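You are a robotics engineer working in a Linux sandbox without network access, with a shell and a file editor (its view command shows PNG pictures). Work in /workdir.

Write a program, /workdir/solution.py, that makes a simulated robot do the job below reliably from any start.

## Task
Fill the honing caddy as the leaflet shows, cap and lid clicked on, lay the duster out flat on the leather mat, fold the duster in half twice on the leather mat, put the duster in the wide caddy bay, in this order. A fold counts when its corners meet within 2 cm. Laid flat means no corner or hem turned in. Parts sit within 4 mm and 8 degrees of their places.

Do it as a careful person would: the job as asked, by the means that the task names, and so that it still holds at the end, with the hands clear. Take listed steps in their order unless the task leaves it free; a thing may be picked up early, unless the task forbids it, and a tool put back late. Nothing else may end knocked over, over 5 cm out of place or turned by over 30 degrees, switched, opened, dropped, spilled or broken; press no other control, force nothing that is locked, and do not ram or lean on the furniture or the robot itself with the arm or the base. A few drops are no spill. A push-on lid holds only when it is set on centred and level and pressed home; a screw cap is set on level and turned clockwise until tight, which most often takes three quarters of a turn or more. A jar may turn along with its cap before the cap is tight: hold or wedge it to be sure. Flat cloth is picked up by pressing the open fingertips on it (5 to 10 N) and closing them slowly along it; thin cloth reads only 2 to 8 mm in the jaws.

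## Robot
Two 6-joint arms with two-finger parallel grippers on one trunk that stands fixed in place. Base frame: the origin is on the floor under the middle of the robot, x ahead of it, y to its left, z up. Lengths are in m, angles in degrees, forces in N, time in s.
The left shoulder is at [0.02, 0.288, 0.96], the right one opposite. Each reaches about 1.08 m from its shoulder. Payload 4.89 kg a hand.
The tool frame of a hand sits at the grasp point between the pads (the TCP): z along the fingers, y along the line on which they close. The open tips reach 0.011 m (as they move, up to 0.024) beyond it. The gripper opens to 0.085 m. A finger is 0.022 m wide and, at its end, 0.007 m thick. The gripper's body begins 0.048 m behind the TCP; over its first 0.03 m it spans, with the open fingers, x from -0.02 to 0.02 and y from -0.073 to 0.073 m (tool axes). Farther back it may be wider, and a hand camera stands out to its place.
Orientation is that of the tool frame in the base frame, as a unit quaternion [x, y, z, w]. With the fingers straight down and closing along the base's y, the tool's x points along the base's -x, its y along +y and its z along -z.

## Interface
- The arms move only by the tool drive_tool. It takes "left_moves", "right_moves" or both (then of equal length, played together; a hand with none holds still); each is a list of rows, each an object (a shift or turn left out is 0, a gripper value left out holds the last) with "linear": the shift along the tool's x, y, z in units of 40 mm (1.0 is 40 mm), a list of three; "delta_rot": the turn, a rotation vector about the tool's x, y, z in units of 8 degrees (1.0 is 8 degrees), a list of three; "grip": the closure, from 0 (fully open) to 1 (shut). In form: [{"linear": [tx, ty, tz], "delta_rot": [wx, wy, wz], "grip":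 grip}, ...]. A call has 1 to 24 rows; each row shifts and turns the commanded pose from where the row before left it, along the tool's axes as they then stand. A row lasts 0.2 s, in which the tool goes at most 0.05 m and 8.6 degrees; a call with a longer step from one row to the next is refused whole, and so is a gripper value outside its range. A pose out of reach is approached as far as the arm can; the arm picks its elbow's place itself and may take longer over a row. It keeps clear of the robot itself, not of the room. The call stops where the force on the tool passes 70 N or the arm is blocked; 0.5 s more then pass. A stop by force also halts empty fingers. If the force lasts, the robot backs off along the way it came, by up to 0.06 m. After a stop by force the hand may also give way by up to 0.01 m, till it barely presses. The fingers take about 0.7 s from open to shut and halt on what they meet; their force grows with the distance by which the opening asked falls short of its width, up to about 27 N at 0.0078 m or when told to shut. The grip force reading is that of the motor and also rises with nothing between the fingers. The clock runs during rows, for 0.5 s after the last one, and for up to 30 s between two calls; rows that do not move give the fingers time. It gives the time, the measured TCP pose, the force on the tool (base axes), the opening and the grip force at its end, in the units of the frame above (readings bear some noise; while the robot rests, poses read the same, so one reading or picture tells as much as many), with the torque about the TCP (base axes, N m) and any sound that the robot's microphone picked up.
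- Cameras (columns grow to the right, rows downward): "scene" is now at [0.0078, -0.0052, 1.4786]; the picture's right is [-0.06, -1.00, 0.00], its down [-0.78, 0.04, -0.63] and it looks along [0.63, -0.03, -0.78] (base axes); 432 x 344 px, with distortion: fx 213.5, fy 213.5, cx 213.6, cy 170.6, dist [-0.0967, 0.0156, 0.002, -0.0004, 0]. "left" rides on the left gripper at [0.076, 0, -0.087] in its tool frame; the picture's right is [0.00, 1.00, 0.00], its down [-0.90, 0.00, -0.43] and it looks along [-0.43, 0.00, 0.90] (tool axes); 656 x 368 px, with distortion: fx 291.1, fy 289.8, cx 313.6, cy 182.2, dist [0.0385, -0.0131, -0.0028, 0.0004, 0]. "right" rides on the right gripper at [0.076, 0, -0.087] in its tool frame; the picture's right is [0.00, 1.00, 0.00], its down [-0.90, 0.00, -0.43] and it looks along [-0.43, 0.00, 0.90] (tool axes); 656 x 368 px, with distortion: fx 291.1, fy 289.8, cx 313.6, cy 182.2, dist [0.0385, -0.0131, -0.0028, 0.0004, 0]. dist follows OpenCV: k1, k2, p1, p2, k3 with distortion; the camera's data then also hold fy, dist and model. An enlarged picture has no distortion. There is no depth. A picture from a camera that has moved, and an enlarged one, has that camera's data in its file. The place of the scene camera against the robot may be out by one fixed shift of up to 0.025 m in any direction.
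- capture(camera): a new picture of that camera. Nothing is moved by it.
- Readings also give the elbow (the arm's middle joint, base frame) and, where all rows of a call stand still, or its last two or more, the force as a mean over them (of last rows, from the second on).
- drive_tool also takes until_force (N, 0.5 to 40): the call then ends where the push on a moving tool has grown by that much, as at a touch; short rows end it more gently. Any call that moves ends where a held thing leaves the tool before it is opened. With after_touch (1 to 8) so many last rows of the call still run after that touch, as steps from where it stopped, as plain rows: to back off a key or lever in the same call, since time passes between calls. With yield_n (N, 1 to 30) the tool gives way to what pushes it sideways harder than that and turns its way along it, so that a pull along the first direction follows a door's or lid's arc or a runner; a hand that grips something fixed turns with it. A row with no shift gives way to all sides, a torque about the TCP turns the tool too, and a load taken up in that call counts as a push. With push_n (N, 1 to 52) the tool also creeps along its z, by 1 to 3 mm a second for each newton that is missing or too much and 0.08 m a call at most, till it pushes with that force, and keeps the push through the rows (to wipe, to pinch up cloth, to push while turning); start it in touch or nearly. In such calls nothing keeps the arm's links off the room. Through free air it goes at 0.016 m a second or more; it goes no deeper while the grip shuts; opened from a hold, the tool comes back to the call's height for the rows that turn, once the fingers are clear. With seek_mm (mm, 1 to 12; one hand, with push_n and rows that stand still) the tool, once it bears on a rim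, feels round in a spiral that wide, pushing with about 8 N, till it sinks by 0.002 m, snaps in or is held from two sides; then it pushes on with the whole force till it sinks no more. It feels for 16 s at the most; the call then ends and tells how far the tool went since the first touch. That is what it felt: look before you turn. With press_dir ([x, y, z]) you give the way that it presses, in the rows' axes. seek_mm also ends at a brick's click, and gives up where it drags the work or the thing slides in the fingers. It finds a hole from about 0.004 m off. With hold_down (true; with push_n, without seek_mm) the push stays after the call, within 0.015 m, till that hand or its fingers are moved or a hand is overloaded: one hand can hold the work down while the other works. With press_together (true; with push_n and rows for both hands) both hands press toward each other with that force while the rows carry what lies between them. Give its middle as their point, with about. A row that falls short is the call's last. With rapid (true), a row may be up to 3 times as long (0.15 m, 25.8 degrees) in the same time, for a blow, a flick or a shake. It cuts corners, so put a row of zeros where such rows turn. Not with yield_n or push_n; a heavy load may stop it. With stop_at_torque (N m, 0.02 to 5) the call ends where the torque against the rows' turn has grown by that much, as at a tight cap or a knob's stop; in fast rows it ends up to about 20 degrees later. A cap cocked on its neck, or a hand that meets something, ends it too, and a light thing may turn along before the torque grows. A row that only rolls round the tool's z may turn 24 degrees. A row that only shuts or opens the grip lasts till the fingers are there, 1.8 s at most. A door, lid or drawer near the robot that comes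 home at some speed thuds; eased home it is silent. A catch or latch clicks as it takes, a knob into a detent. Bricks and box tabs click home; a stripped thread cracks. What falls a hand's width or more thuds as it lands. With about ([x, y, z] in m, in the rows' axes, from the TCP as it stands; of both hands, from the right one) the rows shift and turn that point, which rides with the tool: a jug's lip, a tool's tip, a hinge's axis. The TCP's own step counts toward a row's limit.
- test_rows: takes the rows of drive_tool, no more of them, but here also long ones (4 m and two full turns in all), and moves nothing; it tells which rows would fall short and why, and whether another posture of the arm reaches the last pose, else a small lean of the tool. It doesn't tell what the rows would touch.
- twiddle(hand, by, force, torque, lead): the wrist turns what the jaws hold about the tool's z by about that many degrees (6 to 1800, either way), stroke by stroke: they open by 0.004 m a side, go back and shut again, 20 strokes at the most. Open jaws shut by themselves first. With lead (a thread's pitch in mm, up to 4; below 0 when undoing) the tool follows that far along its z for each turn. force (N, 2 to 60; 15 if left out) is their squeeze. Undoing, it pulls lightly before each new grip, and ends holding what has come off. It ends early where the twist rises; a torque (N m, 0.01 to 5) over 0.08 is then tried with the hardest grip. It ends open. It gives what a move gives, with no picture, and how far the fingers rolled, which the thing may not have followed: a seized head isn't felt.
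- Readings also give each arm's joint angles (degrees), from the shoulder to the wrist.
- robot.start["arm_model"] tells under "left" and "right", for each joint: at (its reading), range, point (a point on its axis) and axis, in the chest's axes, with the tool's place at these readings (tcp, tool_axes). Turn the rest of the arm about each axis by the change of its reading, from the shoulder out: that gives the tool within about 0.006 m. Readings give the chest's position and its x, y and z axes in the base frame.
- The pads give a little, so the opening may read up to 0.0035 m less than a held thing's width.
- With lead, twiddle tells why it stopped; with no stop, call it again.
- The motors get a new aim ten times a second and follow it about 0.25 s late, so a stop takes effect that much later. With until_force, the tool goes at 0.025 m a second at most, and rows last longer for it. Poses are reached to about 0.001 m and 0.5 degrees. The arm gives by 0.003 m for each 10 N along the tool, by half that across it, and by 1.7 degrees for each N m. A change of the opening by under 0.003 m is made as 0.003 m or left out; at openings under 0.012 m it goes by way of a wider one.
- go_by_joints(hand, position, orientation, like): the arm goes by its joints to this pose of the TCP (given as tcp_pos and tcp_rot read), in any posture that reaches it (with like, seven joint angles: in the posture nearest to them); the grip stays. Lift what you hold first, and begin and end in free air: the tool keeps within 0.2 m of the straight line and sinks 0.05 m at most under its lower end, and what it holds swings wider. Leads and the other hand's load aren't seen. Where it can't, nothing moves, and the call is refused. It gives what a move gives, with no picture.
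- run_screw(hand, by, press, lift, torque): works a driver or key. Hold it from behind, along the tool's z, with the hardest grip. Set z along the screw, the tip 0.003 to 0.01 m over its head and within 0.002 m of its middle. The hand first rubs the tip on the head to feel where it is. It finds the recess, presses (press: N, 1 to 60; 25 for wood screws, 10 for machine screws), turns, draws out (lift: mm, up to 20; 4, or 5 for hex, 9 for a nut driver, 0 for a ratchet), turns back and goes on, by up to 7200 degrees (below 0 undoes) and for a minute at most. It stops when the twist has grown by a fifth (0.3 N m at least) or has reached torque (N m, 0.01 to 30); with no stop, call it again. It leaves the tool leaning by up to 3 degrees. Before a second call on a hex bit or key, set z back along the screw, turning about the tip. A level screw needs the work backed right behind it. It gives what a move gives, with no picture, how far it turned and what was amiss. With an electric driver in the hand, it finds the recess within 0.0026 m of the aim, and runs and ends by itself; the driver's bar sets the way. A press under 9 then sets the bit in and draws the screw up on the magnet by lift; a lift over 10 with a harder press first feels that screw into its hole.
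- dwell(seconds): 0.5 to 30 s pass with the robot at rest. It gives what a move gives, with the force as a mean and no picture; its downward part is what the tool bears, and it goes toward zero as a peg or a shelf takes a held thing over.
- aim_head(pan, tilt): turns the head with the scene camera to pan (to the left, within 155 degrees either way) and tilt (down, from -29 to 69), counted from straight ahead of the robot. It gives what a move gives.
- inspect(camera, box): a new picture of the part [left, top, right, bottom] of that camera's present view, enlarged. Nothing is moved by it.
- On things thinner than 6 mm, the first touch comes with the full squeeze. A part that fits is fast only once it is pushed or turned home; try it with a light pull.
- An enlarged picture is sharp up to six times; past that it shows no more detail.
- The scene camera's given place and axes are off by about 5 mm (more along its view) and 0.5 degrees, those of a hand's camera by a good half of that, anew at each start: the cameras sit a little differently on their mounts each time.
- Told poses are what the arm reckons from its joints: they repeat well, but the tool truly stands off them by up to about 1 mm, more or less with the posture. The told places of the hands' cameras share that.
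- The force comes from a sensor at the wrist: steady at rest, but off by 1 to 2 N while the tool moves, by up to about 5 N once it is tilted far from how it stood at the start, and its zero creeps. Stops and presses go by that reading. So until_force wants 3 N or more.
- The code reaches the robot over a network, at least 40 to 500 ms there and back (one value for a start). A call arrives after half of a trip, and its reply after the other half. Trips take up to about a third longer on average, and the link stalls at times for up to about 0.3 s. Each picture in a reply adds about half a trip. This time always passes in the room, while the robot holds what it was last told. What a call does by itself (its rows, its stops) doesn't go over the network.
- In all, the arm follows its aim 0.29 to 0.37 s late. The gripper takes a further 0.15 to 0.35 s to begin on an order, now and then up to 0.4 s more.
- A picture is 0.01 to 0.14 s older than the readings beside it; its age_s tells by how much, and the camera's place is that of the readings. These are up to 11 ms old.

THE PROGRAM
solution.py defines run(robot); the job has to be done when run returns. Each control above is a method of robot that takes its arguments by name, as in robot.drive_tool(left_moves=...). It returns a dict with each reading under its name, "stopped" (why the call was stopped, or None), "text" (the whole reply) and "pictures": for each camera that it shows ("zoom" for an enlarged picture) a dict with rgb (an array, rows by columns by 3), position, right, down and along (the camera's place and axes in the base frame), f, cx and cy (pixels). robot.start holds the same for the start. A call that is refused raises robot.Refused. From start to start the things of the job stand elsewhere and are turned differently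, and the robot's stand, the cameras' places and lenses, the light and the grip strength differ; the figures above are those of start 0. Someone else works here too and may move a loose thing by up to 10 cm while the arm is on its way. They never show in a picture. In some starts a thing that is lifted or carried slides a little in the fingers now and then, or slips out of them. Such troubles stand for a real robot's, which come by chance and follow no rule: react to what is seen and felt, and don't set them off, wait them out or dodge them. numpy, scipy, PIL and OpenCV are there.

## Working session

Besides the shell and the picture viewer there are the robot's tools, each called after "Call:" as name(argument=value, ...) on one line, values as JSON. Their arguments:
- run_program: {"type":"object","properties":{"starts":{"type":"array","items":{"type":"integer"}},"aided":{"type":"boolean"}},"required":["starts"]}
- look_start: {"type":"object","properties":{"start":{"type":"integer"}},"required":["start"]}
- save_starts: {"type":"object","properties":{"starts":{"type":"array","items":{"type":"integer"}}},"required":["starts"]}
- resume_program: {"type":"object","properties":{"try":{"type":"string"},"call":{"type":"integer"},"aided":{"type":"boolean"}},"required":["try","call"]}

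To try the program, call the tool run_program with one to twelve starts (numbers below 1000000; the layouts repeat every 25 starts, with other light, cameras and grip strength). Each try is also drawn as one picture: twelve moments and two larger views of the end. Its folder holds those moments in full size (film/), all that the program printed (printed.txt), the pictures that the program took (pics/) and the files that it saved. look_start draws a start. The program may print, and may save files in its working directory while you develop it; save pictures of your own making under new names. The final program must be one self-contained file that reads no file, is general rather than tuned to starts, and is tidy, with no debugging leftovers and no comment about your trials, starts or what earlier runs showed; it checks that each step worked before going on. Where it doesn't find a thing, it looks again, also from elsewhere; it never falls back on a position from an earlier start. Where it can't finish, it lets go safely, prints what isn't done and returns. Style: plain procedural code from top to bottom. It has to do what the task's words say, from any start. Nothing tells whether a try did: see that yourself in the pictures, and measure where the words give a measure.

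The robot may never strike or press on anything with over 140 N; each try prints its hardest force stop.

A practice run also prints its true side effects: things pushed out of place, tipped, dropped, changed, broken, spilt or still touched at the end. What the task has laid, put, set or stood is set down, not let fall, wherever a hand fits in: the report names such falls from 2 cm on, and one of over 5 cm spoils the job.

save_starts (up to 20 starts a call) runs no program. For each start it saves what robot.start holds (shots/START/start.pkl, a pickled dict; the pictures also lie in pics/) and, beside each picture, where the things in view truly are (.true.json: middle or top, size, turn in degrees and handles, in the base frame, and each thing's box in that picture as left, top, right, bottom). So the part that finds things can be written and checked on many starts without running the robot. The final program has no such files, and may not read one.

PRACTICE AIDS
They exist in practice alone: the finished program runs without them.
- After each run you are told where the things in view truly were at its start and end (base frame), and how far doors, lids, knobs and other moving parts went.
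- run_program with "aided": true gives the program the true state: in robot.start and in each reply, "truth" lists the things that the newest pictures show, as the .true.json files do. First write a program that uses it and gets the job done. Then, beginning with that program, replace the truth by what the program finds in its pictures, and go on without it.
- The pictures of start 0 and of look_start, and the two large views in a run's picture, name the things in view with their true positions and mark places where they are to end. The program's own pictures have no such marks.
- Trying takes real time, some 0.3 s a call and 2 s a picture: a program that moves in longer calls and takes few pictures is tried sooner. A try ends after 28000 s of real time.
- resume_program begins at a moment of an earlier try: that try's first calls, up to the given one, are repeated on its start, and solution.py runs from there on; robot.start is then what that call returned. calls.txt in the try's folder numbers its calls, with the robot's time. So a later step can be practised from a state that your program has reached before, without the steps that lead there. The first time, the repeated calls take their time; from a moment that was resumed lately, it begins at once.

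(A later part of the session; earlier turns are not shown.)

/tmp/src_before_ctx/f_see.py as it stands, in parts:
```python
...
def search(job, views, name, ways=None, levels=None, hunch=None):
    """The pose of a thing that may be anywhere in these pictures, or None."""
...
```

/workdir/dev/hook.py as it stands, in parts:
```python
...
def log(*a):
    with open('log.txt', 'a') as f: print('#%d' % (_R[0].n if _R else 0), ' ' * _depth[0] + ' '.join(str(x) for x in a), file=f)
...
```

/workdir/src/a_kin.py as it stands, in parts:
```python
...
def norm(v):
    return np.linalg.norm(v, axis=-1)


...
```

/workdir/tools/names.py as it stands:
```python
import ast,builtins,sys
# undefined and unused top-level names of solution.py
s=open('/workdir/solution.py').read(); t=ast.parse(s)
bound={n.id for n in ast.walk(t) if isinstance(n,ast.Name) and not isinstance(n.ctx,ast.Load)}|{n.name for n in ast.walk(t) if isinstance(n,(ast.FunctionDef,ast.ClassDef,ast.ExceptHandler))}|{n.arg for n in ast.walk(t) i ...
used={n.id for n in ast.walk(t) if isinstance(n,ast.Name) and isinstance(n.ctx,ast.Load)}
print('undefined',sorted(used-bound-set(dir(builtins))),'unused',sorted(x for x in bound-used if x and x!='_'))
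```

View /workdir/pics/m1.png

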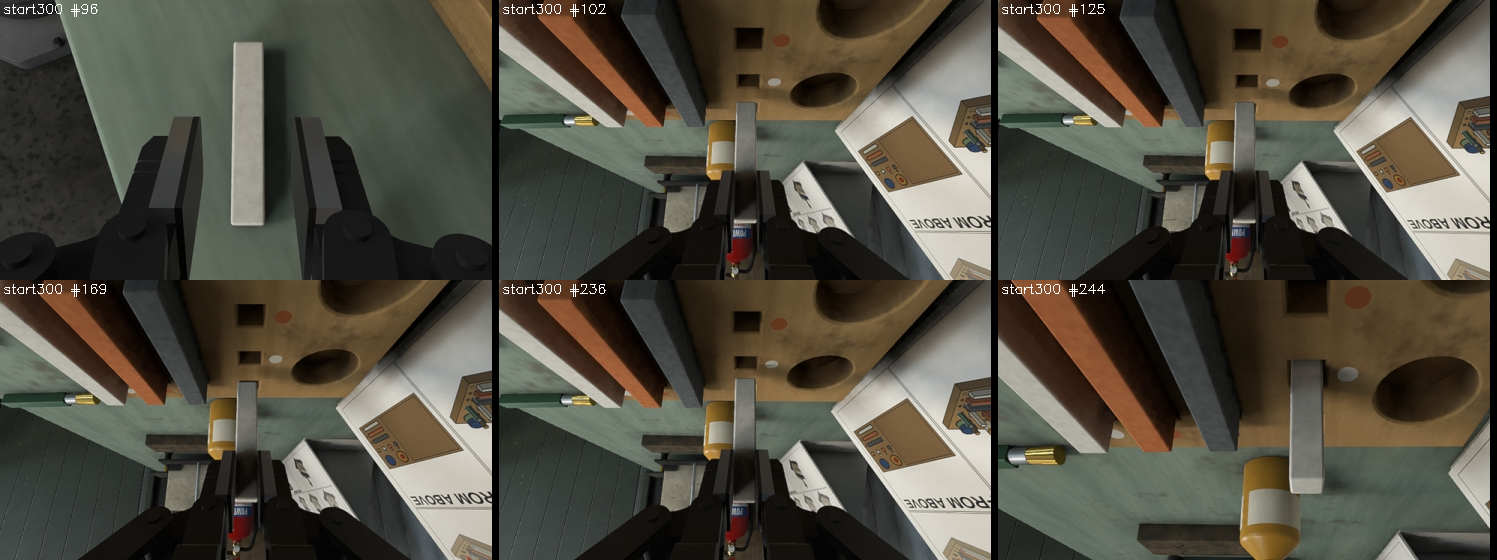

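```bash
cd /workdir; python - <<'E'
import glob,re,numpy as np
R=[]
for f in sorted(glob.glob('runs/0[56]*/log.txt')):
    L=open(f).read().split('\n')
    for i,l in enumerate(L):
        if '< held_as_seen' in l and 'TRUE' in l:
            num=lambda s:[float(x) for x in re.findall(r'-?\d+\.?\d*',s)]
            a,b,c=num(L[i-2])[1:],num(L[i-1])[1:],num(l[l.index('TRUE'):])
            name=re.search(r'held_as_seen ([a-z ]+)',L[i-1]).group(1)
            k=next((k for k in range(i,min(i+60,len(L))) if '< insert' in L[k] or '< press_on' in L[k]),i)
            R.append((f.split('/')[1],name,a[6],b[6],np.linalg.norm(b[:3]),np.linalg.norm(b[3:6]),np.linalg.norm(c[:2]),c[3],int(L[k].split()[0][1:])-int(l.split()[0][1:]),L[k].split()[3]))
print(len(R))
for r in R:
    if r[3]-r[2]>=0.07 or r[7]>=2 or r[8]>8: print('%s %-20s firm %.2f slid %.2f by %.1fmm %.1fdeg | true %.1fmm %ddeg calls %d %s'%r)
E
```

```text
801
050_start63 pot                  firm 0.83 slid 0.83 by 0.3mm 0.1deg | true 1.4mm 0deg calls 18 True
050_start63 coarse slip stone    firm 1.00 slid 1.00 by 2.5mm 0.4deg | true 0.8mm 180deg calls 4 True
050_start64 pot                  firm 0.71 slid 0.71 by 0.5mm 0.2deg | true 0.8mm 0deg calls 18 True
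050_start64 coarse slip stone    firm 1.00 slid 1.00 by 1.7mm 0.8deg | true 1.1mm 180deg calls 6 True
050_start64 brush                firm 0.89 slid 0.89 by 1.7mm 0.6deg | true 0.6mm 90deg calls 18 True
050_start65 coarse slip stone    firm 1.00 slid 1.00 by 3.0mm 0.4deg | true 0.5mm 180deg calls 4 True
050_start65 pot                  firm 0.68 slid 0.77 by 1.8mm 2.1deg | true 0.5mm 0deg calls 4 True
050_start65 bottle               firm 0.80 slid 0.85 by 4.8mm 0.2deg | true 0.1mm 0deg calls 10 False
050_start65 bottle               firm 0.76 slid 0.88 by 5.3mm 0.0deg | true 0.4mm 1deg calls 5 False
050_start65 bottle               firm 0.77 slid 0.90 by 5.3mm 0.1deg | true 0.5mm 0deg calls 4 False
050_start67 pot                  firm 0.75 slid 0.75 by 0.8mm 0.6deg | true 0.4mm 0deg calls 16 True
050_start67 fine slip stone      firm 0.47 slid 0.56 by 7.5mm 5.7deg | true 0.5mm 179deg calls 2 True
050_start67 coarse slip stone    firm 1.00 slid 1.00 by 0.7mm 2.9deg | true 0.6mm 180deg calls 4 True
050_start67 brush                firm 0.89 slid 0.90 by 5.9mm 1.6deg | true 0.8mm 90deg calls 18 True
050_start67 cap                  firm 1.00 slid 1.00 by 2.1mm 1.6deg | true 0.6mm 0deg calls 26 False
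050_start68 coarse bench stone   firm 0.89 slid 0.97 by 3.1mm 4.5deg | true 0.1mm 1deg calls 3 True
050_start68 fine slip stone      firm 0.78 slid 0.87 by 3.5mm 6.8deg | true 0.6mm 0deg calls 2 True
050_start68 coarse slip stone    firm 0.71 slid 1.00 by 4.5mm 3.3deg | true 2.0mm 177deg calls 3 True
050_start68 brush                firm 0.96 slid 0.96 by 2.1mm 1.2deg | true 0.4mm 90deg calls 18 True
050_start69 medium bench stone   firm 0.89 slid 1.00 by 4.8mm 2.4deg | true 1.5mm 1deg calls 4 False
050_start69 medium bench stone   firm 0.89 slid 1.00 by 5.1mm 2.1deg | true 1.0mm 0deg calls 4 True
050_start69 pot                  firm 0.16 slid 0.84 by 5.1mm 0.1deg | true 1.3mm 0deg calls 18 True
050_start69 coarse slip stone    firm 1.00 slid 1.00 by 0.4mm 0.5deg | true 1.3mm 179deg calls 4 True
050_start70 pot                  firm 0.69 slid 0.69 by 0.2mm 0.2deg | true 0.8mm 0deg calls 18 True
050_start70 coarse slip stone    firm 0.97 slid 1.00 by 0.7mm 1.1deg | true 0.6mm 180deg calls 2 True
050_start70 brush                firm 0.98 slid 0.98 by 1.0mm 2.8deg | true 1.5mm 90deg calls 19 True
050_start70 cap                  firm 0.52 slid 0.73 by 16.8mm 20.8deg | true 0.3mm 0deg calls 6 False
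050_start70 cap                  firm 0.54 slid 0.82 by 15.9mm 22.2deg | true 0.6mm 1deg calls 6 False
050_start70 cap                  firm 0.54 slid 0.76 by 16.2mm 22.6deg | true 1.0mm 0deg calls 6 False
050_start70 cap                  firm 0.54 slid 0.74 by 17.0mm 19.4deg | true 0.0mm 1deg calls 6 False
050_start70 cap                  firm 0.56 slid 0.78 by 15.1mm 22.9deg | true 0.4mm 0deg calls 6 False
050_start70 cap                  firm 0.56 slid 0.71 by 15.3mm 23.4deg | true 1.1mm 1deg calls 6 False
050_start71 pot                  firm 0.88 slid 0.88 by 0.8mm 0.2deg | true 1.5mm 0deg calls 32 True
050_start71 bottle               firm 0.53 slid 0.60 by 2.8mm 3.9deg | true 0.2mm 0deg calls 18 True
050_start71 medium slip stone    firm 0.79 slid 0.81 by 6.7mm 2.4deg | true 0.4mm 180deg calls 2 True
050_start71 coarse slip stone    firm 1.00 slid 1.00 by 2.9mm 1.0deg | true 0.8mm 180deg calls 5 True
050_start71 brush                firm 0.94 slid 0.91 by 1.2mm 0.3deg | true 0.9mm 90deg calls 18 True
050_start71 pot                  firm 0.86 slid 0.86 by 0.7mm 0.0deg | true 1.2mm 1deg calls 28 True
050_start71 cap                  firm 0.54 slid 0.78 by 18.0mm 20.9deg | true 1.0mm 0deg calls 4 False
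050_start71 cap                  firm 0.52 slid 0.68 by 18.6mm 19.7deg | true 0.8mm 0deg calls 6 False
050_start72 fine slip stone      firm 0.87 slid 0.95 by 3.5mm 2.0deg | true 1.0mm 1deg calls 4 True
050_start72 coarse slip stone    firm 1.00 slid 1.00 by 2.8mm 0.2deg | true 1.7mm 179deg calls 4 False
050_start72 coarse slip stone    firm 1.00 slid 1.00 by 6.8mm 0.4deg | true 1.7mm 180deg calls 2 False
050_start72 coarse slip stone    firm 1.00 slid 1.00 by 2.2mm 0.3deg | true 1.6mm 179deg calls 8 True
050_start72 brush                firm 0.31 slid 0.41 by 9.6mm 1.5deg | true 2.2mm 90deg calls 19 True
050_start72 bottle               firm 0.51 slid 0.59 by 6.2mm 3.5deg | true 2.6mm 1deg calls 4 False
050_start72 bottle               firm 0.55 slid 0.63 by 5.8mm 1.9deg | true 2.6mm 0deg calls 4 False
050_start72 bottle               firm 0.55 slid 0.66 by 6.1mm 2.4deg | true 3.4mm 1deg calls 2 False
050_start72 lid                  firm 0.60 slid 0.77 by 9.3mm 9.0deg | true 1.2mm 0deg calls 0 [-1.4
050_start72 lid                  firm 0.58 slid 0.81 by 10.5mm 9.9deg | true 1.1mm 1deg calls 0 [-1.5
050_start72 lid                  firm 0.60 slid 0.59 by 6.7mm 1.2deg | true 0.7mm 3deg calls 0 [0.
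050_start72 lid                  firm 0.63 slid 0.67 by 1.3mm 0.4deg | true 0.8mm 0deg calls 26 True
050_start72 lid                  firm 0.51 slid 0.51 by 6.2mm 1.3deg | true 0.9mm 4deg calls 5 True
050_start72 cap                  firm 0.58 slid 0.71 by 17.1mm 20.5deg | true 1.6mm 0deg calls 6 False
050_start72 cap                  firm 0.59 slid 0.69 by 16.7mm 18.9deg | true 1.6mm 1deg calls 4 False
050_start72 cap                  firm 0.59 slid 0.69 by 16.5mm 20.5deg | true 1.0mm 0deg calls 4 False
050_start72 cap                  firm 0.73 slid 0.66 by 19.1mm 20.3deg | true 0.7mm 2deg calls 6 False
050_start77 coarse slip stone    firm 0.91 slid 0.91 by 0.5mm 0.2deg | true 0.5mm 180deg calls 2 True
050_start77 brush                firm 0.88 slid 0.82 by 2.1mm 0.4deg | true 0.7mm 90deg calls 16 True
051_start73 lid                  firm 0.93 slid 1.00 by 2.7mm 8.6deg | true 1.5mm 10deg calls 5 True
051_start74 fine slip stone      firm 0.82 slid 0.64 by 11.4mm 5.7deg | true 0.5mm 179deg calls 4 True
051_start74 medium slip stone    firm 1.00 slid 1.00 by 1.5mm 0.8deg | true 0.2mm 179deg calls 3 True
051_start74 coarse slip stone    firm 1.00 slid 1.00 by 0.5mm 0.6deg | true 0.3mm 180deg calls 4 True
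051_start76 coarse slip stone    firm 0.93 slid 0.88 by 1.0mm 5.9deg | true 0.6mm 180deg calls 6 True
051_start78 fine slip stone      firm 0.42 slid 0.55 by 6.9mm 3.7deg | true 1.5mm 3deg calls 20 False
051_start78 fine slip stone      firm 0.55 slid 0.55 by 6.3mm 3.3deg | true 1.7mm 3deg calls 19 False
051_start78 fine slip stone      firm 0.69 slid 0.95 by 9.8mm 4.3deg | true 8.4mm 1deg calls 3 True
051_start78 medium slip stone    firm 1.00 slid 1.00 by 3.9mm 0.7deg | true 0.4mm 180deg calls 4 True
051_start78 coarse slip stone    firm 1.00 slid 1.00 by 2.0mm 0.1deg | true 0.4mm 180deg calls 4 True
051_start78 cap                  firm 0.54 slid 0.74 by 22.3mm 6.7deg | true 0.4mm 0deg calls 5 True
051_start79 fine slip stone      firm 0.92 slid 0.92 by 1.6mm 6.1deg | true 0.3mm 180deg calls 4 True
051_start79 coarse slip stone    firm 1.00 slid 1.00 by 0.8mm 0.1deg | true 0.5mm 180deg calls 5 True
051_start80 medium bench stone   firm 0.91 slid 1.00 by 0.7mm 0.8deg | true 0.8mm 1deg calls 4 True
051_start80 coarse slip stone    firm 1.00 slid 1.00 by 1.8mm 7.7deg | true 0.3mm 179deg calls 4 True
051_start80 cap                  firm 0.58 slid 0.81 by 14.0mm 23.2deg | true 1.1mm 0deg calls 5 True
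051_start81 medium slip stone    firm 0.97 slid 1.00 by 4.6mm 2.9deg | true 2.5mm 175deg calls 19 False
051_start81 medium slip stone    firm 1.00 slid 0.95 by 4.4mm 1.1deg | true 2.8mm 175deg calls 20 False
051_start81 medium slip stone    firm 1.00 slid 1.00 by 1.2mm 3.5deg | true 0.8mm 180deg calls 4 True
051_start81 coarse slip stone    firm 1.00 slid 1.00 by 1.5mm 0.4deg | true 0.3mm 180deg calls 3 True
051_start81 lid                  firm 0.57 slid 0.54 by 3.5mm 1.3deg | true 1.3mm 5deg calls 3 True
051_start81 cap                  firm 0.58 slid 0.86 by 10.9mm 26.4deg | true 0.4mm 0deg calls 3 True
051_start83 fine slip stone      firm 0.95 slid 0.95 by 0.6mm 3.0deg | true 0.3mm 179deg calls 2 True
051_start83 coarse slip stone    firm 1.00 slid 1.00 by 1.7mm 0.1deg | true 0.7mm 180deg calls 10 True
051_start83 cap                  firm 0.62 slid 0.73 by 10.5mm 25.6deg | true 0.6mm 1deg calls 5 True
051_start84 fine slip stone      firm 0.92 slid 0.97 by 1.4mm 4.5deg | true 0.6mm 0deg calls 14 True
051_start84 medium slip stone    firm 1.00 slid 1.00 by 1.4mm 4.4deg | true 0.9mm 1deg calls 10 True
051_start84 coarse slip stone    firm 1.00 slid 1.00 by 4.4mm 1.1deg | true 0.4mm 180deg calls 10 True
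051_start84 cap                  firm 0.52 slid 0.78 by 18.0mm 19.4deg | true 0.4mm 0deg calls 3 True
051_start85 fine slip stone      firm 0.51 slid 0.58 by 12.3mm 3.6deg | true 0.9mm 180deg calls 6 True
051_start85 medium slip stone    firm 1.00 slid 1.00 by 1.4mm 2.2deg | true 0.3mm 179deg calls 3 True
051_start85 coarse slip stone    firm 0.87 slid 0.90 by 2.4mm 0.6deg | true 0.7mm 179deg calls 16 True
051_start85 cap                  firm 0.54 slid 0.78 by 16.3mm 21.7deg | true 0.3mm 0deg calls 4 True
059_start151 fine slip stone      firm 0.95 slid 0.95 by 2.9mm 0.4deg | true 1.3mm 1deg calls 10 True
059_start151 coarse slip stone    firm 0.95 slid 0.97 by 0.7mm 4.7deg | true 0.9mm 180deg calls 10 True
059_start151 lid                  firm 0.54 slid 0.64 by 15.2mm 18.9deg | true 0.3mm 8deg calls 3 True
059_start152 medium slip stone    firm 0.89 slid 0.90 by 3.5mm 3.1deg | true 1.6mm 2deg calls 20 False
059_start152 medium slip stone    firm 0.89 slid 0.89 by 2.7mm 2.3deg | true 1.4mm 2deg calls 8 True
059_start152 coarse slip stone    firm 0.90 slid 0.85 by 2.9mm 0.3deg | true 0.5mm 180deg calls 8 True
059_start163 fine bench stone     firm 1.00 slid 1.00 by 3.4mm 2.6deg | true 0.3mm 0deg calls 9 True
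059_start163 coarse slip stone    firm 1.00 slid 0.97 by 2.9mm 0.6deg | true 0.2mm 180deg calls 2 True
059_start164 coarse bench stone   firm 0.86 slid 0.94 by 4.1mm 8.9deg | true 1.6mm 1deg calls 4 True
059_start164 coarse slip stone    firm 1.00 slid 1.00 by 2.0mm 0.8deg | true 0.6mm 179deg calls 4 True
059_start165 coarse bench stone   firm 0.88 slid 1.00 by 7.1mm 7.3deg | true 0.3mm 0deg calls 5 True
059_start165 fine slip stone      firm 0.89 slid 0.90 by 3.8mm 1.5deg | true 1.9mm 3deg calls 19 False
059_start165 fine slip stone      firm 0.89 slid 0.92 by 3.5mm 0.6deg | true 1.6mm 3deg calls 10 True
059_start165 coarse slip stone    firm 0.63 slid 1.00 by 2.9mm 2.6deg | true 1.5mm 177deg calls 3 True
059_start165 bottle               firm 0.66 slid 0.78 by 4.0mm 3.4deg | true 0.8mm 0deg calls 4 True
059_start167 coarse bench stone   firm 0.84 slid 0.95 by 2.1mm 5.6deg | true 1.3mm 1deg calls 2 True
059_start167 fine bench stone     firm 0.50 slid 0.61 by 7.6mm 3.6deg | true 0.9mm 2deg calls 14 True
059_start167 fine slip stone      firm 0.56 slid 0.57 by 11.3mm 5.5deg | true 0.8mm 179deg calls 2 True
059_start167 coarse slip stone    firm 0.97 slid 1.00 by 2.5mm 0.1deg | true 0.4mm 180deg calls 8 True
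059_start167 pot                  firm 0.74 slid 0.71 by 1.2mm 1.1deg | true 1.1mm 1deg calls 14 True
059_start167 bottle               firm 0.80 slid 0.81 by 4.3mm 2.8deg | true 1.4mm 0deg calls 9 True
059_start168 coarse slip stone    firm 1.00 slid 1.00 by 1.0mm 0.1deg | true 0.2mm 180deg calls 3 True
059_start169 coarse slip stone    firm 1.00 slid 1.00 by 0.8mm 0.2deg | true 0.9mm 179deg calls 4 True
059_start170 medium slip stone    firm 1.00 slid 1.00 by 3.4mm 0.5deg | true 0.7mm 2deg calls 10 True
059_start170 coarse slip stone    firm 0.85 slid 0.88 by 2.4mm 0.5deg | true 1.1mm 179deg calls 3 True
059_start170 cap                  firm 0.54 slid 0.76 by 14.0mm 23.8deg | true 0.9mm 0deg calls 5 True
059_start171 fine slip stone      firm 0.50 slid 0.63 by 6.9mm 7.7deg | true 0.2mm 1deg calls 8 True
059_start171 medium slip stone    firm 0.84 slid 0.82 by 3.8mm 3.8deg | true 0.8mm 180deg calls 4 True
059_start171 coarse slip stone    firm 1.00 slid 1.00 by 1.6mm 0.7deg | true 0.6mm 180deg calls 18 False
059_start171 coarse slip stone    firm 1.00 slid 0.97 by 0.5mm 0.5deg | true 0.6mm 180deg calls 4 True
059_start171 cap                  firm 0.52 slid 0.77 by 15.0mm 25.0deg | true 0.9mm 0deg calls 5 True
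059_start174 fine bench stone     firm 0.98 slid 0.95 by 5.3mm 1.6deg | true 0.6mm 1deg calls 10 True
059_start174 fine slip stone      firm 0.93 slid 0.95 by 0.8mm 1.0deg | true 0.4mm 180deg calls 4 True
059_start174 medium slip stone    firm 1.00 slid 1.00 by 1.3mm 1.0deg | true 1.7mm 180deg calls 4 True
059_start174 coarse slip stone    firm 1.00 slid 1.00 by 0.8mm 0.6deg | true 0.5mm 179deg calls 6 True
059_start174 cap                  firm 0.70 slid 0.78 by 3.6mm 0.4deg | true 0.6mm 0deg calls 5 True
063_start172 medium slip stone    firm 1.00 slid 1.00 by 1.0mm 4.6deg | true 1.9mm 0deg calls 12 True
063_start172 coarse slip stone    firm 1.00 slid 1.00 by 2.3mm 0.4deg | true 0.6mm 179deg calls 6 True
063_start173 coarse slip stone    firm 0.92 slid 0.92 by 4.5mm 2.5deg | true 2.0mm 4deg calls 18 False
063_start173 coarse slip stone    firm 0.90 slid 0.95 by 2.8mm 5.6deg | true 0.8mm 5deg calls 19 False
063_start175 brush                firm 0.95 slid 0.95 by 3.9mm 1.5deg | true 1.6mm 1deg calls 20 False
063_start175 brush                firm 0.95 slid 0.96 by 4.4mm 2.1deg | true 1.3mm 2deg calls 6 True
063_start177 fine bench stone     firm 1.00 slid 1.00 by 4.3mm 2.1deg | true 0.5mm 1deg calls 9 True
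063_start177 coarse slip stone    firm 0.92 slid 0.94 by 2.8mm 0.5deg | true 0.5mm 179deg calls 4 True
063_start178 medium slip stone    firm 0.63 slid 0.97 by 5.3mm 4.2deg | true 2.6mm 176deg calls 2 True
063_start178 coarse slip stone    firm 1.00 slid 1.00 by 0.6mm 0.2deg | true 0.8mm 180deg calls 4 True
063_start179 fine slip stone      firm 0.95 slid 0.92 by 1.1mm 2.8deg | true 1.1mm 179deg calls 3 True
063_start179 coarse slip stone    firm 1.00 slid 1.00 by 0.7mm 0.2deg | true 0.9mm 180deg calls 3 True
063_start180 coarse slip stone    firm 0.95 slid 0.93 by 0.8mm 1.1deg | true 0.1mm 180deg calls 2 True
063_start180 cap                  firm 0.56 slid 0.87 by 11.6mm 26.8deg | true 0.6mm 1deg calls 3 True
063_start181 fine slip stone      firm 0.53 slid 0.62 by 5.2mm 5.8deg | true 0.0mm 0deg calls 6 True
063_start181 medium slip stone    firm 1.00 slid 1.00 by 2.4mm 3.5deg | true 0.6mm 180deg calls 2 True
063_start181 coarse slip stone    firm 1.00 slid 1.00 by 3.3mm 0.4deg | true 0.2mm 179deg calls 6 True
063_start181 cap                  firm 0.62 slid 0.71 by 15.6mm 20.7deg | true 1.2mm 0deg calls 3 True
063_start182 brush                firm 0.94 slid 0.97 by 4.4mm 2.1deg | true 2.0mm 1deg calls 20 False
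063_start182 brush                firm 0.95 slid 0.97 by 4.1mm 2.1deg | true 2.6mm 2deg calls 18 True
063_start184 coarse slip stone    firm 0.97 slid 0.96 by 0.5mm 0.1deg | true 1.0mm 179deg calls 6 True
063_start185 fine slip stone      firm 0.47 slid 0.39 by 11.8mm 7.6deg | true 1.1mm 179deg calls 4 True
063_start185 medium slip stone    firm 1.00 slid 1.00 by 2.1mm 1.4deg | true 1.6mm 180deg calls 6 True
063_start185 coarse slip stone    firm 0.94 slid 1.00 by 1.0mm 0.8deg | true 1.4mm 180deg calls 8 True
063_start185 cap                  firm 0.59 slid 0.79 by 17.2mm 20.9deg | true 1.8mm 1deg calls 3 True
063_start187 fine bench stone     firm 0.68 slid 0.67 by 2.7mm 0.7deg | true 1.0mm 0deg calls 20 True
063_start187 brush                firm 0.94 slid 0.91 by 0.4mm 0.5deg | true 0.4mm 0deg calls 12 True
063_start187 pot                  firm 0.55 slid 0.63 by 0.4mm 2.2deg | true 2.5mm 1deg calls 4 True
064_start202 coarse slip stone    firm 0.54 slid 0.86 by 3.3mm 3.1deg | true 2.4mm 177deg calls 4 True
064_start205 fine slip stone      firm 0.92 slid 1.00 by 9.0mm 12.1deg | true 0.3mm 0deg calls 4 True
064_start205 coarse slip stone    firm 0.97 slid 0.97 by 0.9mm 0.4deg | true 0.7mm 180deg calls 4 True
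064_start205 brush                firm 1.00 slid 1.00 by 1.4mm 0.3deg | true 0.4mm 0deg calls 12 True
064_start205 cap                  firm 0.54 slid 0.83 by 14.0mm 23.8deg | true 0.8mm 1deg calls 5 True
064_start209 fine bench stone     firm 0.86 slid 1.00 by 5.6mm 1.3deg | true 0.5mm 0deg calls 7 True
064_start209 coarse slip stone    firm 1.00 slid 1.00 by 4.8mm 0.9deg | true 0.6mm 179deg calls 2 True
064_start209 bottle               firm 0.67 slid 0.75 by 7.2mm 5.9deg | true 0.4mm 0deg calls 2 True
064_start209 cap                  firm 0.56 slid 0.76 by 14.5mm 23.0deg | true 0.8mm 0deg calls 4 True
064_start210 fine slip stone      firm 0.51 slid 0.56 by 10.6mm 9.5deg | true 0.6mm 179deg calls 4 True
064_start210 medium slip stone    firm 0.93 slid 0.93 by 2.4mm 2.2deg | true 0.6mm 180deg calls 4 True
064_start210 coarse slip stone    firm 1.00 slid 1.00 by 1.2mm 0.3deg | true 0.3mm 179deg calls 2 True
064_start210 cap                  firm 0.50 slid 0.89 by 20.6mm 18.2deg | true 1.9mm 0deg calls 5 True
064_start212 fine slip stone      firm 0.85 slid 0.90 by 6.3mm 6.6deg | true 0.1mm 1deg calls 12 True
064_start213 medium bench stone   firm 1.00 slid 1.00 by 1.2mm 1.9deg | true 1.0mm 0deg calls 12 True
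064_start213 fine slip stone      firm 0.92 slid 0.87 by 1.2mm 1.4deg | true 0.6mm 1deg calls 10 True
064_start213 coarse slip stone    firm 0.66 slid 0.97 by 3.7mm 4.0deg | true 1.6mm 177deg calls 8 True
064_start213 lid                  firm 1.00 slid 1.00 by 1.8mm 2.3deg | true 2.7mm 3deg calls 6 True
064_start215 coarse slip stone    firm 1.00 slid 1.00 by 1.3mm 0.1deg | true 0.5mm 180deg calls 4 True
064_start218 fine bench stone     firm 0.38 slid 0.55 by 6.8mm 1.4deg | true 1.1mm 1deg calls 20 False
064_start218 coarse slip stone    firm 1.00 slid 1.00 by 3.5mm 0.1deg | true 0.2mm 180deg calls 7 True
064_start221 medium slip stone    firm 0.84 slid 0.85 by 2.2mm 2.3deg | true 0.9mm 180deg calls 4 True
064_start221 coarse slip stone    firm 1.00 slid 1.00 by 5.2mm 0.9deg | true 0.7mm 180deg calls 4 True
064_start221 cap                  firm 0.54 slid 0.73 by 14.7mm 24.8deg | true 0.7mm 0deg calls 5 True
064_start222 fine slip stone      firm 0.95 slid 0.92 by 3.0mm 2.7deg | true 1.7mm 2deg calls 10 True
064_start222 coarse slip stone    firm 0.96 slid 1.00 by 1.4mm 0.1deg | true 0.4mm 179deg calls 4 True
064_start227 medium bench stone   firm 0.66 slid 0.81 by 3.4mm 4.6deg | true 0.4mm 1deg calls 4 True
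064_start227 coarse slip stone    firm 0.87 slid 0.87 by 1.5mm 0.4deg | true 0.9mm 179deg calls 8 True
066_start300 lid                  firm 0.79 slid 0.76 by 0.5mm 2.8deg | true 1.5mm 178deg calls 4 False
066_start300 lid                  firm 0.72 slid 0.73 by 0.4mm 2.3deg | true 1.3mm 178deg calls 6 False
066_start300 lid                  firm 0.70 slid 0.75 by 1.7mm 0.3deg | true 1.5mm 179deg calls 4 False
066_start300 lid                  firm 0.73 slid 0.73 by 0.9mm 1.1deg | true 1.3mm 179deg calls 6 False
066_start300 lid                  firm 0.86 slid 0.84 by 1.0mm 0.5deg | true 1.5mm 179deg calls 4 False
066_start300 lid                  firm 0.86 slid 0.86 by 1.7mm 0.2deg | true 1.2mm 179deg calls 4 False
066_start300 lid                  firm 0.91 slid 0.87 by 0.6mm 0.9deg | true 1.4mm 179deg calls 5 False
066_start300 lid                  firm 0.95 slid 0.90 by 5.8mm 1.5deg | true 0.5mm 179deg calls 6 False
066_start300 lid                  firm 0.79 slid 0.79 by 0.4mm 0.4deg | true 1.5mm 180deg calls 4 False
066_start300 lid                  firm 0.77 slid 0.75 by 0.5mm 1.1deg | true 1.0mm 179deg calls 6 False
066_start300 lid                  firm 0.79 slid 0.75 by 0.3mm 0.6deg | true 1.4mm 180deg calls 6 False
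066_start300 lid                  firm 0.81 slid 0.77 by 0.4mm 0.7deg | true 1.7mm 179deg calls 4 False
066_start311 lid                  firm 0.79 slid 0.79 by 3.4mm 3.0deg | true 3.8mm 177deg calls 4 False
066_start311 lid                  firm 0.69 slid 0.87 by 6.8mm 0.3deg | true 3.8mm 179deg calls 6 False
066_start311 lid                  firm 0.93 slid 0.86 by 4.0mm 0.1deg | true 4.5mm 180deg calls 5 False
066_start311 lid                  firm 0.00 slid 0.92 by 12.1mm 1.0deg | true 4.7mm 179deg calls 6 False
066_start311 lid                  firm 0.95 slid 1.00 by 5.6mm 0.6deg | true 6.9mm 2deg calls 4 False
066_start311 lid                  firm 1.00 slid 0.96 by 5.3mm 0.3deg | true 6.2mm 2deg calls 6 False
067_start300 fine slip stone      firm 0.79 slid 0.90 by 6.7mm 4.8deg | true 2.6mm 5deg calls 20 False
067_start300 fine slip stone      firm 0.79 slid 0.92 by 6.8mm 3.3deg | true 2.5mm 5deg calls 20 False
067_start300 fine slip stone      firm 0.76 slid 0.85 by 6.7mm 3.3deg | true 3.1mm 5deg calls 20 False
067_start300 fine slip stone      firm 0.61 slid 0.85 by 20.0mm 22.8deg | true 2.4mm 4deg calls 20 False
067_start308 fine slip stone      firm 0.79 slid 0.71 by 4.2mm 2.9deg | true 0.8mm 180deg calls 4 True
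067_start308 coarse slip stone    firm 1.00 slid 1.00 by 1.0mm 0.3deg | true 0.8mm 180deg calls 4 True
067_start311 fine slip stone      firm 0.85 slid 0.87 by 1.9mm 4.0deg | true 1.4mm 1deg calls 14 True
067_start311 medium slip stone    firm 0.97 slid 1.00 by 2.3mm 2.8deg | true 0.8mm 0deg calls 10 True
067_start311 coarse slip stone    firm 0.90 slid 1.00 by 4.0mm 4.2deg | true 1.1mm 0deg calls 5 True
067_start311 bottle               firm 0.79 slid 0.89 by 5.9mm 1.7deg | true 1.0mm 0deg calls 5 True
067_start313 coarse slip stone    firm 1.00 slid 1.00 by 2.5mm 0.3deg | true 0.1mm 179deg calls 6 True
```

```bash
cd /workdir && wc -l src/*.py && cat tools/build.sh && ls
```

```text
   182 src/a_kin.py
   141 src/b_move.py
    74 src/c_cam.py
    60 src/d_colour.py
   108 src/e_things.py
   252 src/f_see.py
   122 src/g_survey.py
   164 src/h_plan.py
   299 src/i_parts.py
   187 src/j_cloth_see.py
   484 src/k_cloth.py
    19 src/z_run.py
  2092 total
#!/bin/bash
# build.sh [dev files...] ; no args = clean
cd /workdir; cat src/*.py "$@" > solution.py; python -c "
import ast;exec(compile(open('solution.py').read(),'s','exec'),{})"; python tools/names.py
dev
pics
runs
shots
solution.py
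src
start0
tools
```

```bash
cd /workdir && cat src/i_parts.py
```

```text
# ---------------------------------------------------------------- handling the parts

SLANTS = [0.2, 0.4, 0.0]


def likest(name, T, like):
    """Of the poses that look the same as T, the one nearest to another pose."""
    if SHAPES[name]["round"]:
        return pose(T[:3, 3], tool_axes(T[:3, 2], like[:3, 0]))
    return min((T @ S for S in symmetries(name)), key=lambda same: norm(turn_between(same, like)))


def apart(name, A, B):
    """How far any point of a thing moves between two poses."""
    return float(norm(apply(A, SHAPES[name]["hull"]) - apply(B, SHAPES[name]["hull"])).max())


def lower(job, by, limit, step):
    """Goes straight down till the push has grown to the limit; tells why it stopped early."""
    return rise(job, ["right"], -by, step=step, until_force=limit)


def settle_at(job, goal, step=0.01):
    for _ in range(3):
        stopped = drive(job, {"right": [goal]}, step=step)
        if stopped or (norm(tcp(job, "right")[:3, 3] - goal[:3, 3]) < 0.0006 and norm(turn_between(tcp(job, "right"), goal)) < 0.3):
            break


def holding(job, plan):
    return abs(gap(job, "right") - plan["width"] + 0.0015) < 0.0045


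def shows_hollow(view, lid):
    """Whether the lid's upper face is shaded like a hollow, not evenly like its top."""
    outer, inner = (np.log(sample(view["rgb"], project(view, apply(lid, lathe((radius, 13)))))[:, 2] + 4) for radius in (21, 17))
    return np.abs(outer - inner).mean() > 0.2


def seen_close(job, name, known):
    """The pose of a part right below the fingers, or None where it is no longer there."""
    hull = apply(known, SHAPES[name]["hull"])
    view = look(job, "right", np.vstack([hull + way for way in 0.02 * np.vstack([np.eye(3), -np.eye(3)])]), 1.0)
    found = search(job, [view], name, [known[:3, :3]], [hull[:, 2].min()], hunch=known)
    if found is not None and name == "lid" and found[2, 2] > 0 and shows_hollow(view, found):
        return resting(name, turn([1, 0, 0], 180), found[:3, 3])
    if found is not None and apart(name, likest(name, found, known), known) < 0.012:
        return likest(name, found, known)
    if name == "brush":
        # A sheen may give its handle the bench's colour.
        found, match, _ = fit(job, [view], "bristles", known, [0.002, 0.002, 0, 0, 0, 0.3], 0.006)
        return found if match > 0.7 else None
    return None


def take(job, name, plan):
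    """Takes a part up and gives its pose in the hand, or None where it doesn't lie as it seemed or can't be gripped."""
    known, goal = job["things"][name], plan["from"] @ plan["grasp"]
    found = seen_close(job, name, known) if travel(job, "right", shifted(goal, 0.06 * UP), plan["opening"], rest=2) else None
    del job["things"][name]
    if found is None:
        return None
    if found[:3, 2] @ known[:3, 2] < 0:
        job["things"][name] = found
        return None
    goal = found @ inverse(known) @ goal
    drive(job, {"right": [shifted(goal, 0.05 * UP)]})
    drive(job, {"right": [goal]}, step=0.005, until_force=5)
    if abs(tcp(job, "right")[2, 3] - goal[2, 3]) < 0.003:
        grip(job, "right", 0)
    off, gripped = inverse(tcp(job, "right")) @ goal, holding(job, plan)
    if not gripped:
        grip(job, "right", plan["opening"])
    rise(job, ["right"], 0.05, step=0.015)
    return pose(off[:3, 3] * [1, 0, 1]) @ inverse(plan["grasp"]) if gripped else None


def held_as_seen(job, view, name, held):
    """The part's pose in the hand, corrected where the picture shows that it has slid."""
    hand, most = tcp(job, "right"), 0.2 * SHAPES[name]["span"]
    _, firm_match, _ = fit(job, [view], name, hand @ held, [0.0003, 0.0003, 0.0003, 0.1, 0.1, 0.1], 0.002, hand[:3, :3])
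    slid, slid_match, _ = fit(job, [view], name, hand @ held, [0.003, 0.0001, 0.003, 0.1, 4, 0.1], min(most, 0.014), hand[:3, :3])
    return inverse(hand) @ slid if slid_match > firm_match + 0.15 and apart(name, slid, hand @ held) < most else held


def lie_there(job, views, poses):
    """Tells whether the things lie at these poses, as far as the pictures show."""
    fits = np.array([fit(job, views, name, T, [0.001, 0.001, 0.001, 0.3, 0.3, 1], 0.004)[1:] for name, T in poses.items()])
    return fits[:, 1].sum() < 0.2 or np.average(fits[:, 0], weights=fits[:, 1]) > 0.42


def refresh_caddy(job, view):
    """Refines the place of the caddy; tells whether it is still there."""
    caddy, count = caddy_by_dots(job, view, job["things"]["caddy"], [0.0015, 0.0015, 0.0004, 0, 0, 0.4], 0.005)
    if count >= 2:
        move_caddy(job, caddy)
    return count >= 2 or lie_there(job, [view], {name: job["things"][name] for name in ["caddy"] + job["seated"]})


def insert(job, name, held, seat, spread):
    """Lowers a part into its hole, trying round about where it meets the rim; tells whether it went in."""
    goal = seat @ inverse(held)
    settle_at(job, shifted(goal, 0.03 * UP))
    for x, y in sorted(itertools.product((0, -1, 1), repeat=2), key=norm):
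        if x or y:
            over = shifted(goal, 0.028 * UP + spread * job["things"]["caddy"][:3, :3] @ (x, y, 0))
            drive(job, {"right": [shifted(tcp(job, "right"), (over[2, 3] - tcp(job, "right")[2, 3]) * UP), over]})
        lower(job, tcp(job, "right")[2, 3] - goal[2, 3] + 0.003, 4, 0.0025)
        short = tcp(job, "right")[2, 3] - goal[2, 3]
        if 0.003 < short < 0.013:
            lower(job, short, 7, 0.0025)
        if short < 0.013:
            return True
    return False


def press_on(job, name, held, seat):
    """Presses a cap or lid home; tells whether it clicked."""
    goal = seat @ inverse(held)
    settle_at(job, shifted(goal, (SHAPES[SEATS[name][0]]["height"] - SEATS[name][1][2] / 1000 + 0.007) * UP))
    job["heard"] = []
    lower(job, tcp(job, "right")[2, 3] - goal[2, 3] + 0.004, 4, 0.002)
    if tcp(job, "right")[2, 3] - goal[2, 3] > 0.011:
        return False
    for push in (24, 10):
        lower(job, 0.014, push, 0.0015)
        if any("snap" in sound or "click" in sound for sound in job["heard"]):
            return True
    return False


def set_down(job, height):
    """Lowers what is held till it touches; a touch well above this height of the hand is tried once more."""
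    for _ in range(2):
        lower(job, 0.2, 3, 0.004)
        if tcp(job, "right")[2, 3] < height + 0.009:
            break


def let_go(job, width):
    rise(job, ["right"], 0.0005)
    grip(job, "right", width + LEAVING_ROOM)
    rise(job, ["right"], 0.06, step=0.015, rest=1)


def bring_over(job, name, held, end):
    load = moved_balls(held, np.pad(SHAPES[name]["hull"], ((0, 0), (0, 1))))
    return travel(job, "right", shifted(end @ inverse(held), HOVER * UP), load=load, rest=2)


def deliver(job, name, plan, held):
    """Puts the held part into its seat; gives its pose there, or None."""
    end = plan["to"]
    for spread in (0.0015, 0.003):
        if not bring_over(job, name, held, end) or not holding(job, plan):
            break
        shown = np.vstack([apply(tcp(job, "right") @ held, SHAPES[name]["hull"]), apply(job["things"]["caddy"], DOTS)])
        view = look(job, "right", shown, 1.25)
        held = held_as_seen(job, view, name, held)
        job["things"][name] = tcp(job, "right") @ held
        still_there = refresh_caddy(job, view)
        del job["things"][name]
        if not still_there:
            break
        end, clear = likest(name, seat_of(job, name), end), tcp(job, "right")[2, 3]
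        seated = insert(job, name, held, end, spread) if SEATS[name][0] == "caddy" else press_on(job, name, held, end)
        if seated and holding(job, plan):
            return end
        rise(job, ["right"], clear - tcp(job, "right")[2, 3], step=0.008)
    return None


def carry(job, name, plan, to_seat):
    """Takes a part to where the plan says, or else back to where it lay; then looks whether it is there."""
    held = take(job, name, plan)
    if held is None:
        return
    if to_seat:
        end = deliver(job, name, plan, held) if holding(job, plan) else None
    else:
        end = plan["to"] if holding(job, plan) and bring_over(job, name, held, plan["to"]) and holding(job, plan) else None
    if end is None:
        if "left the tool" in job["now"]["text"] or grip(job, "right", 0) < 0.004:
            let_go(job, plan["opening"])
            return
        bring_over(job, name, held, plan["from"])
    if end is None or not to_seat:
        set_down(job, tcp(job, "right")[2, 3] - HOVER)
    let_go(job, gap(job, "right"))
    if end is not None:
        shown = apply(end, SHAPES[name]["hull"])
        view = look(job, "right", np.vstack([shown, apply(job["things"]["caddy"], DOTS)]) if to_seat else shown, 1.3)
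        if lie_there(job, [view], {name: end}) or (to_seat and lie_there(job, survey(job, [0.45]), {name: end})):
            job["things"][name] = end
            if to_seat:
                job["seated"].append(name)
                refresh_caddy(job, view)


def find_again(job, name, slant):
    views = survey(job, slant=slant)
    if find_caddy(job, views):
        find_parts(job, views, [name])


def put_aside(job, name):
    """Sets a part down on a free spot within easy reach, if there is one; anew after each mishap."""
    for slant in SLANTS:
        plan = name in job["things"] and plan_aside(job, name)
        if plan:
            carry(job, name, plan, False)
        if name in job["things"]:
            break
        find_again(job, name, slant)


def seat_part(job, name):
    """Finds a part and brings it to its seat, anew after each mishap; tells whether it sits there."""
    slants = SLANTS * 2
    for _ in range(14):
        if name not in job["things"]:
            if not slants:
                break
            find_again(job, name, slants.pop(0))
            continue
        plan, to_seat = plan_step(job, name)
        if plan is None:
            del job["things"][name]
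            continue
        carry(job, name, plan, to_seat)
        if name in job["seated"]:
            return True
    return False


def foreseen(job, upto, caddy):
    """The job as it will stand, with the caddy at this pose, when all parts before the named one are seated."""
    later = dict(job, things=dict(job["things"], caddy=caddy))
    for name in itertools.takewhile(lambda name: name != upto, SEATS):
        later["things"][name] = seat_of(later, name)
    return later


def fetch_early(job, name):
    """Brings a far part nearer now if the parts that stand in the caddy later would bar the way to it."""
    if name in job["things"]:
        later = foreseen(job, "pot", job["things"]["caddy"])
        plan = plan_carry(later, name, takings(later, name, job["things"][name]), seat_of(later, name))
        if plan is None or plan["cost"] > 8:
            put_aside(job, name)


def wells_cost(job, caddy):
    """How hard it will be to get at the pot's well with the caddy at this pose."""
    later = {name: foreseen(job, name, caddy) for name in ("pot", "lid")}
    return max(min(grasp[2] + best_hold(later[name], name, seat_of(later[name], name), grasp, LEAVING_ROOM)[0]
                   for grasp in grasps(name)[:8]) for name in later)


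def swing_caddy(job):
    """Where the wells are out of easy reach, draws that end of the caddy a little nearer by a seated stone."""
    caddy, handle = job["things"]["caddy"], "fine bench stone"
    pivot = caddy[:3, 3] - 0.135 * job["bench"][:3, 0]
    for angle in (0, 7, 12, 17):
        swing = nudged(np.eye(4), pivot, np.eye(3), np.array([0, 0, 0, 0, 0, -angle]))
        if wells_cost(job, swing @ caddy) < 4:
            break
    if angle == 0:
        return
    job["things"]["caddy"] = swing @ caddy
    in_the_way = [name for name in SEATS if name in job["things"] and name not in job["seated"] and distances(
        stack_solids(solids_of("caddy", swing @ caddy)), apply(job["things"][name], SHAPES[name]["hull"])).min() < 0.02]
    heap, job["heap"], job["things"]["caddy"] = job["heap"], job["heap"] + solids_of("caddy", swing @ caddy), caddy
    for name in in_the_way:
        put_aside(job, name)
    job["heap"] = heap
    options = takings(job, handle, job["things"][handle], 0.005)
    if options:
        hold = options[0][2] @ options[0][1][0]
        if travel(job, "right", shifted(hold, 0.03 * UP), 0.019) and not drive(job, {"right": [hold]}, step=0.005, until_force=5):
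            grip(job, "right", 0)
            drive(job, {"right": [swing @ hold]}, step=0.005, until_force=30)
            let_go(job, 0.014)
            move_caddy(job, swing @ caddy)
    find_caddy(job, survey(job, [0.45]))


def fill_caddy(job):
    for name in SEATS:
        if name == "fine slip stone":
            for far in sorted(("bottle", "pot"), key=lambda far: norm(job["things"].get(far, np.eye(4))[:3, 3] - ARM_BASE)):
                fetch_early(job, far)
        if name == "pot":
            swing_caddy(job)
        if not seat_part(job, name):
            return False
    return True
```

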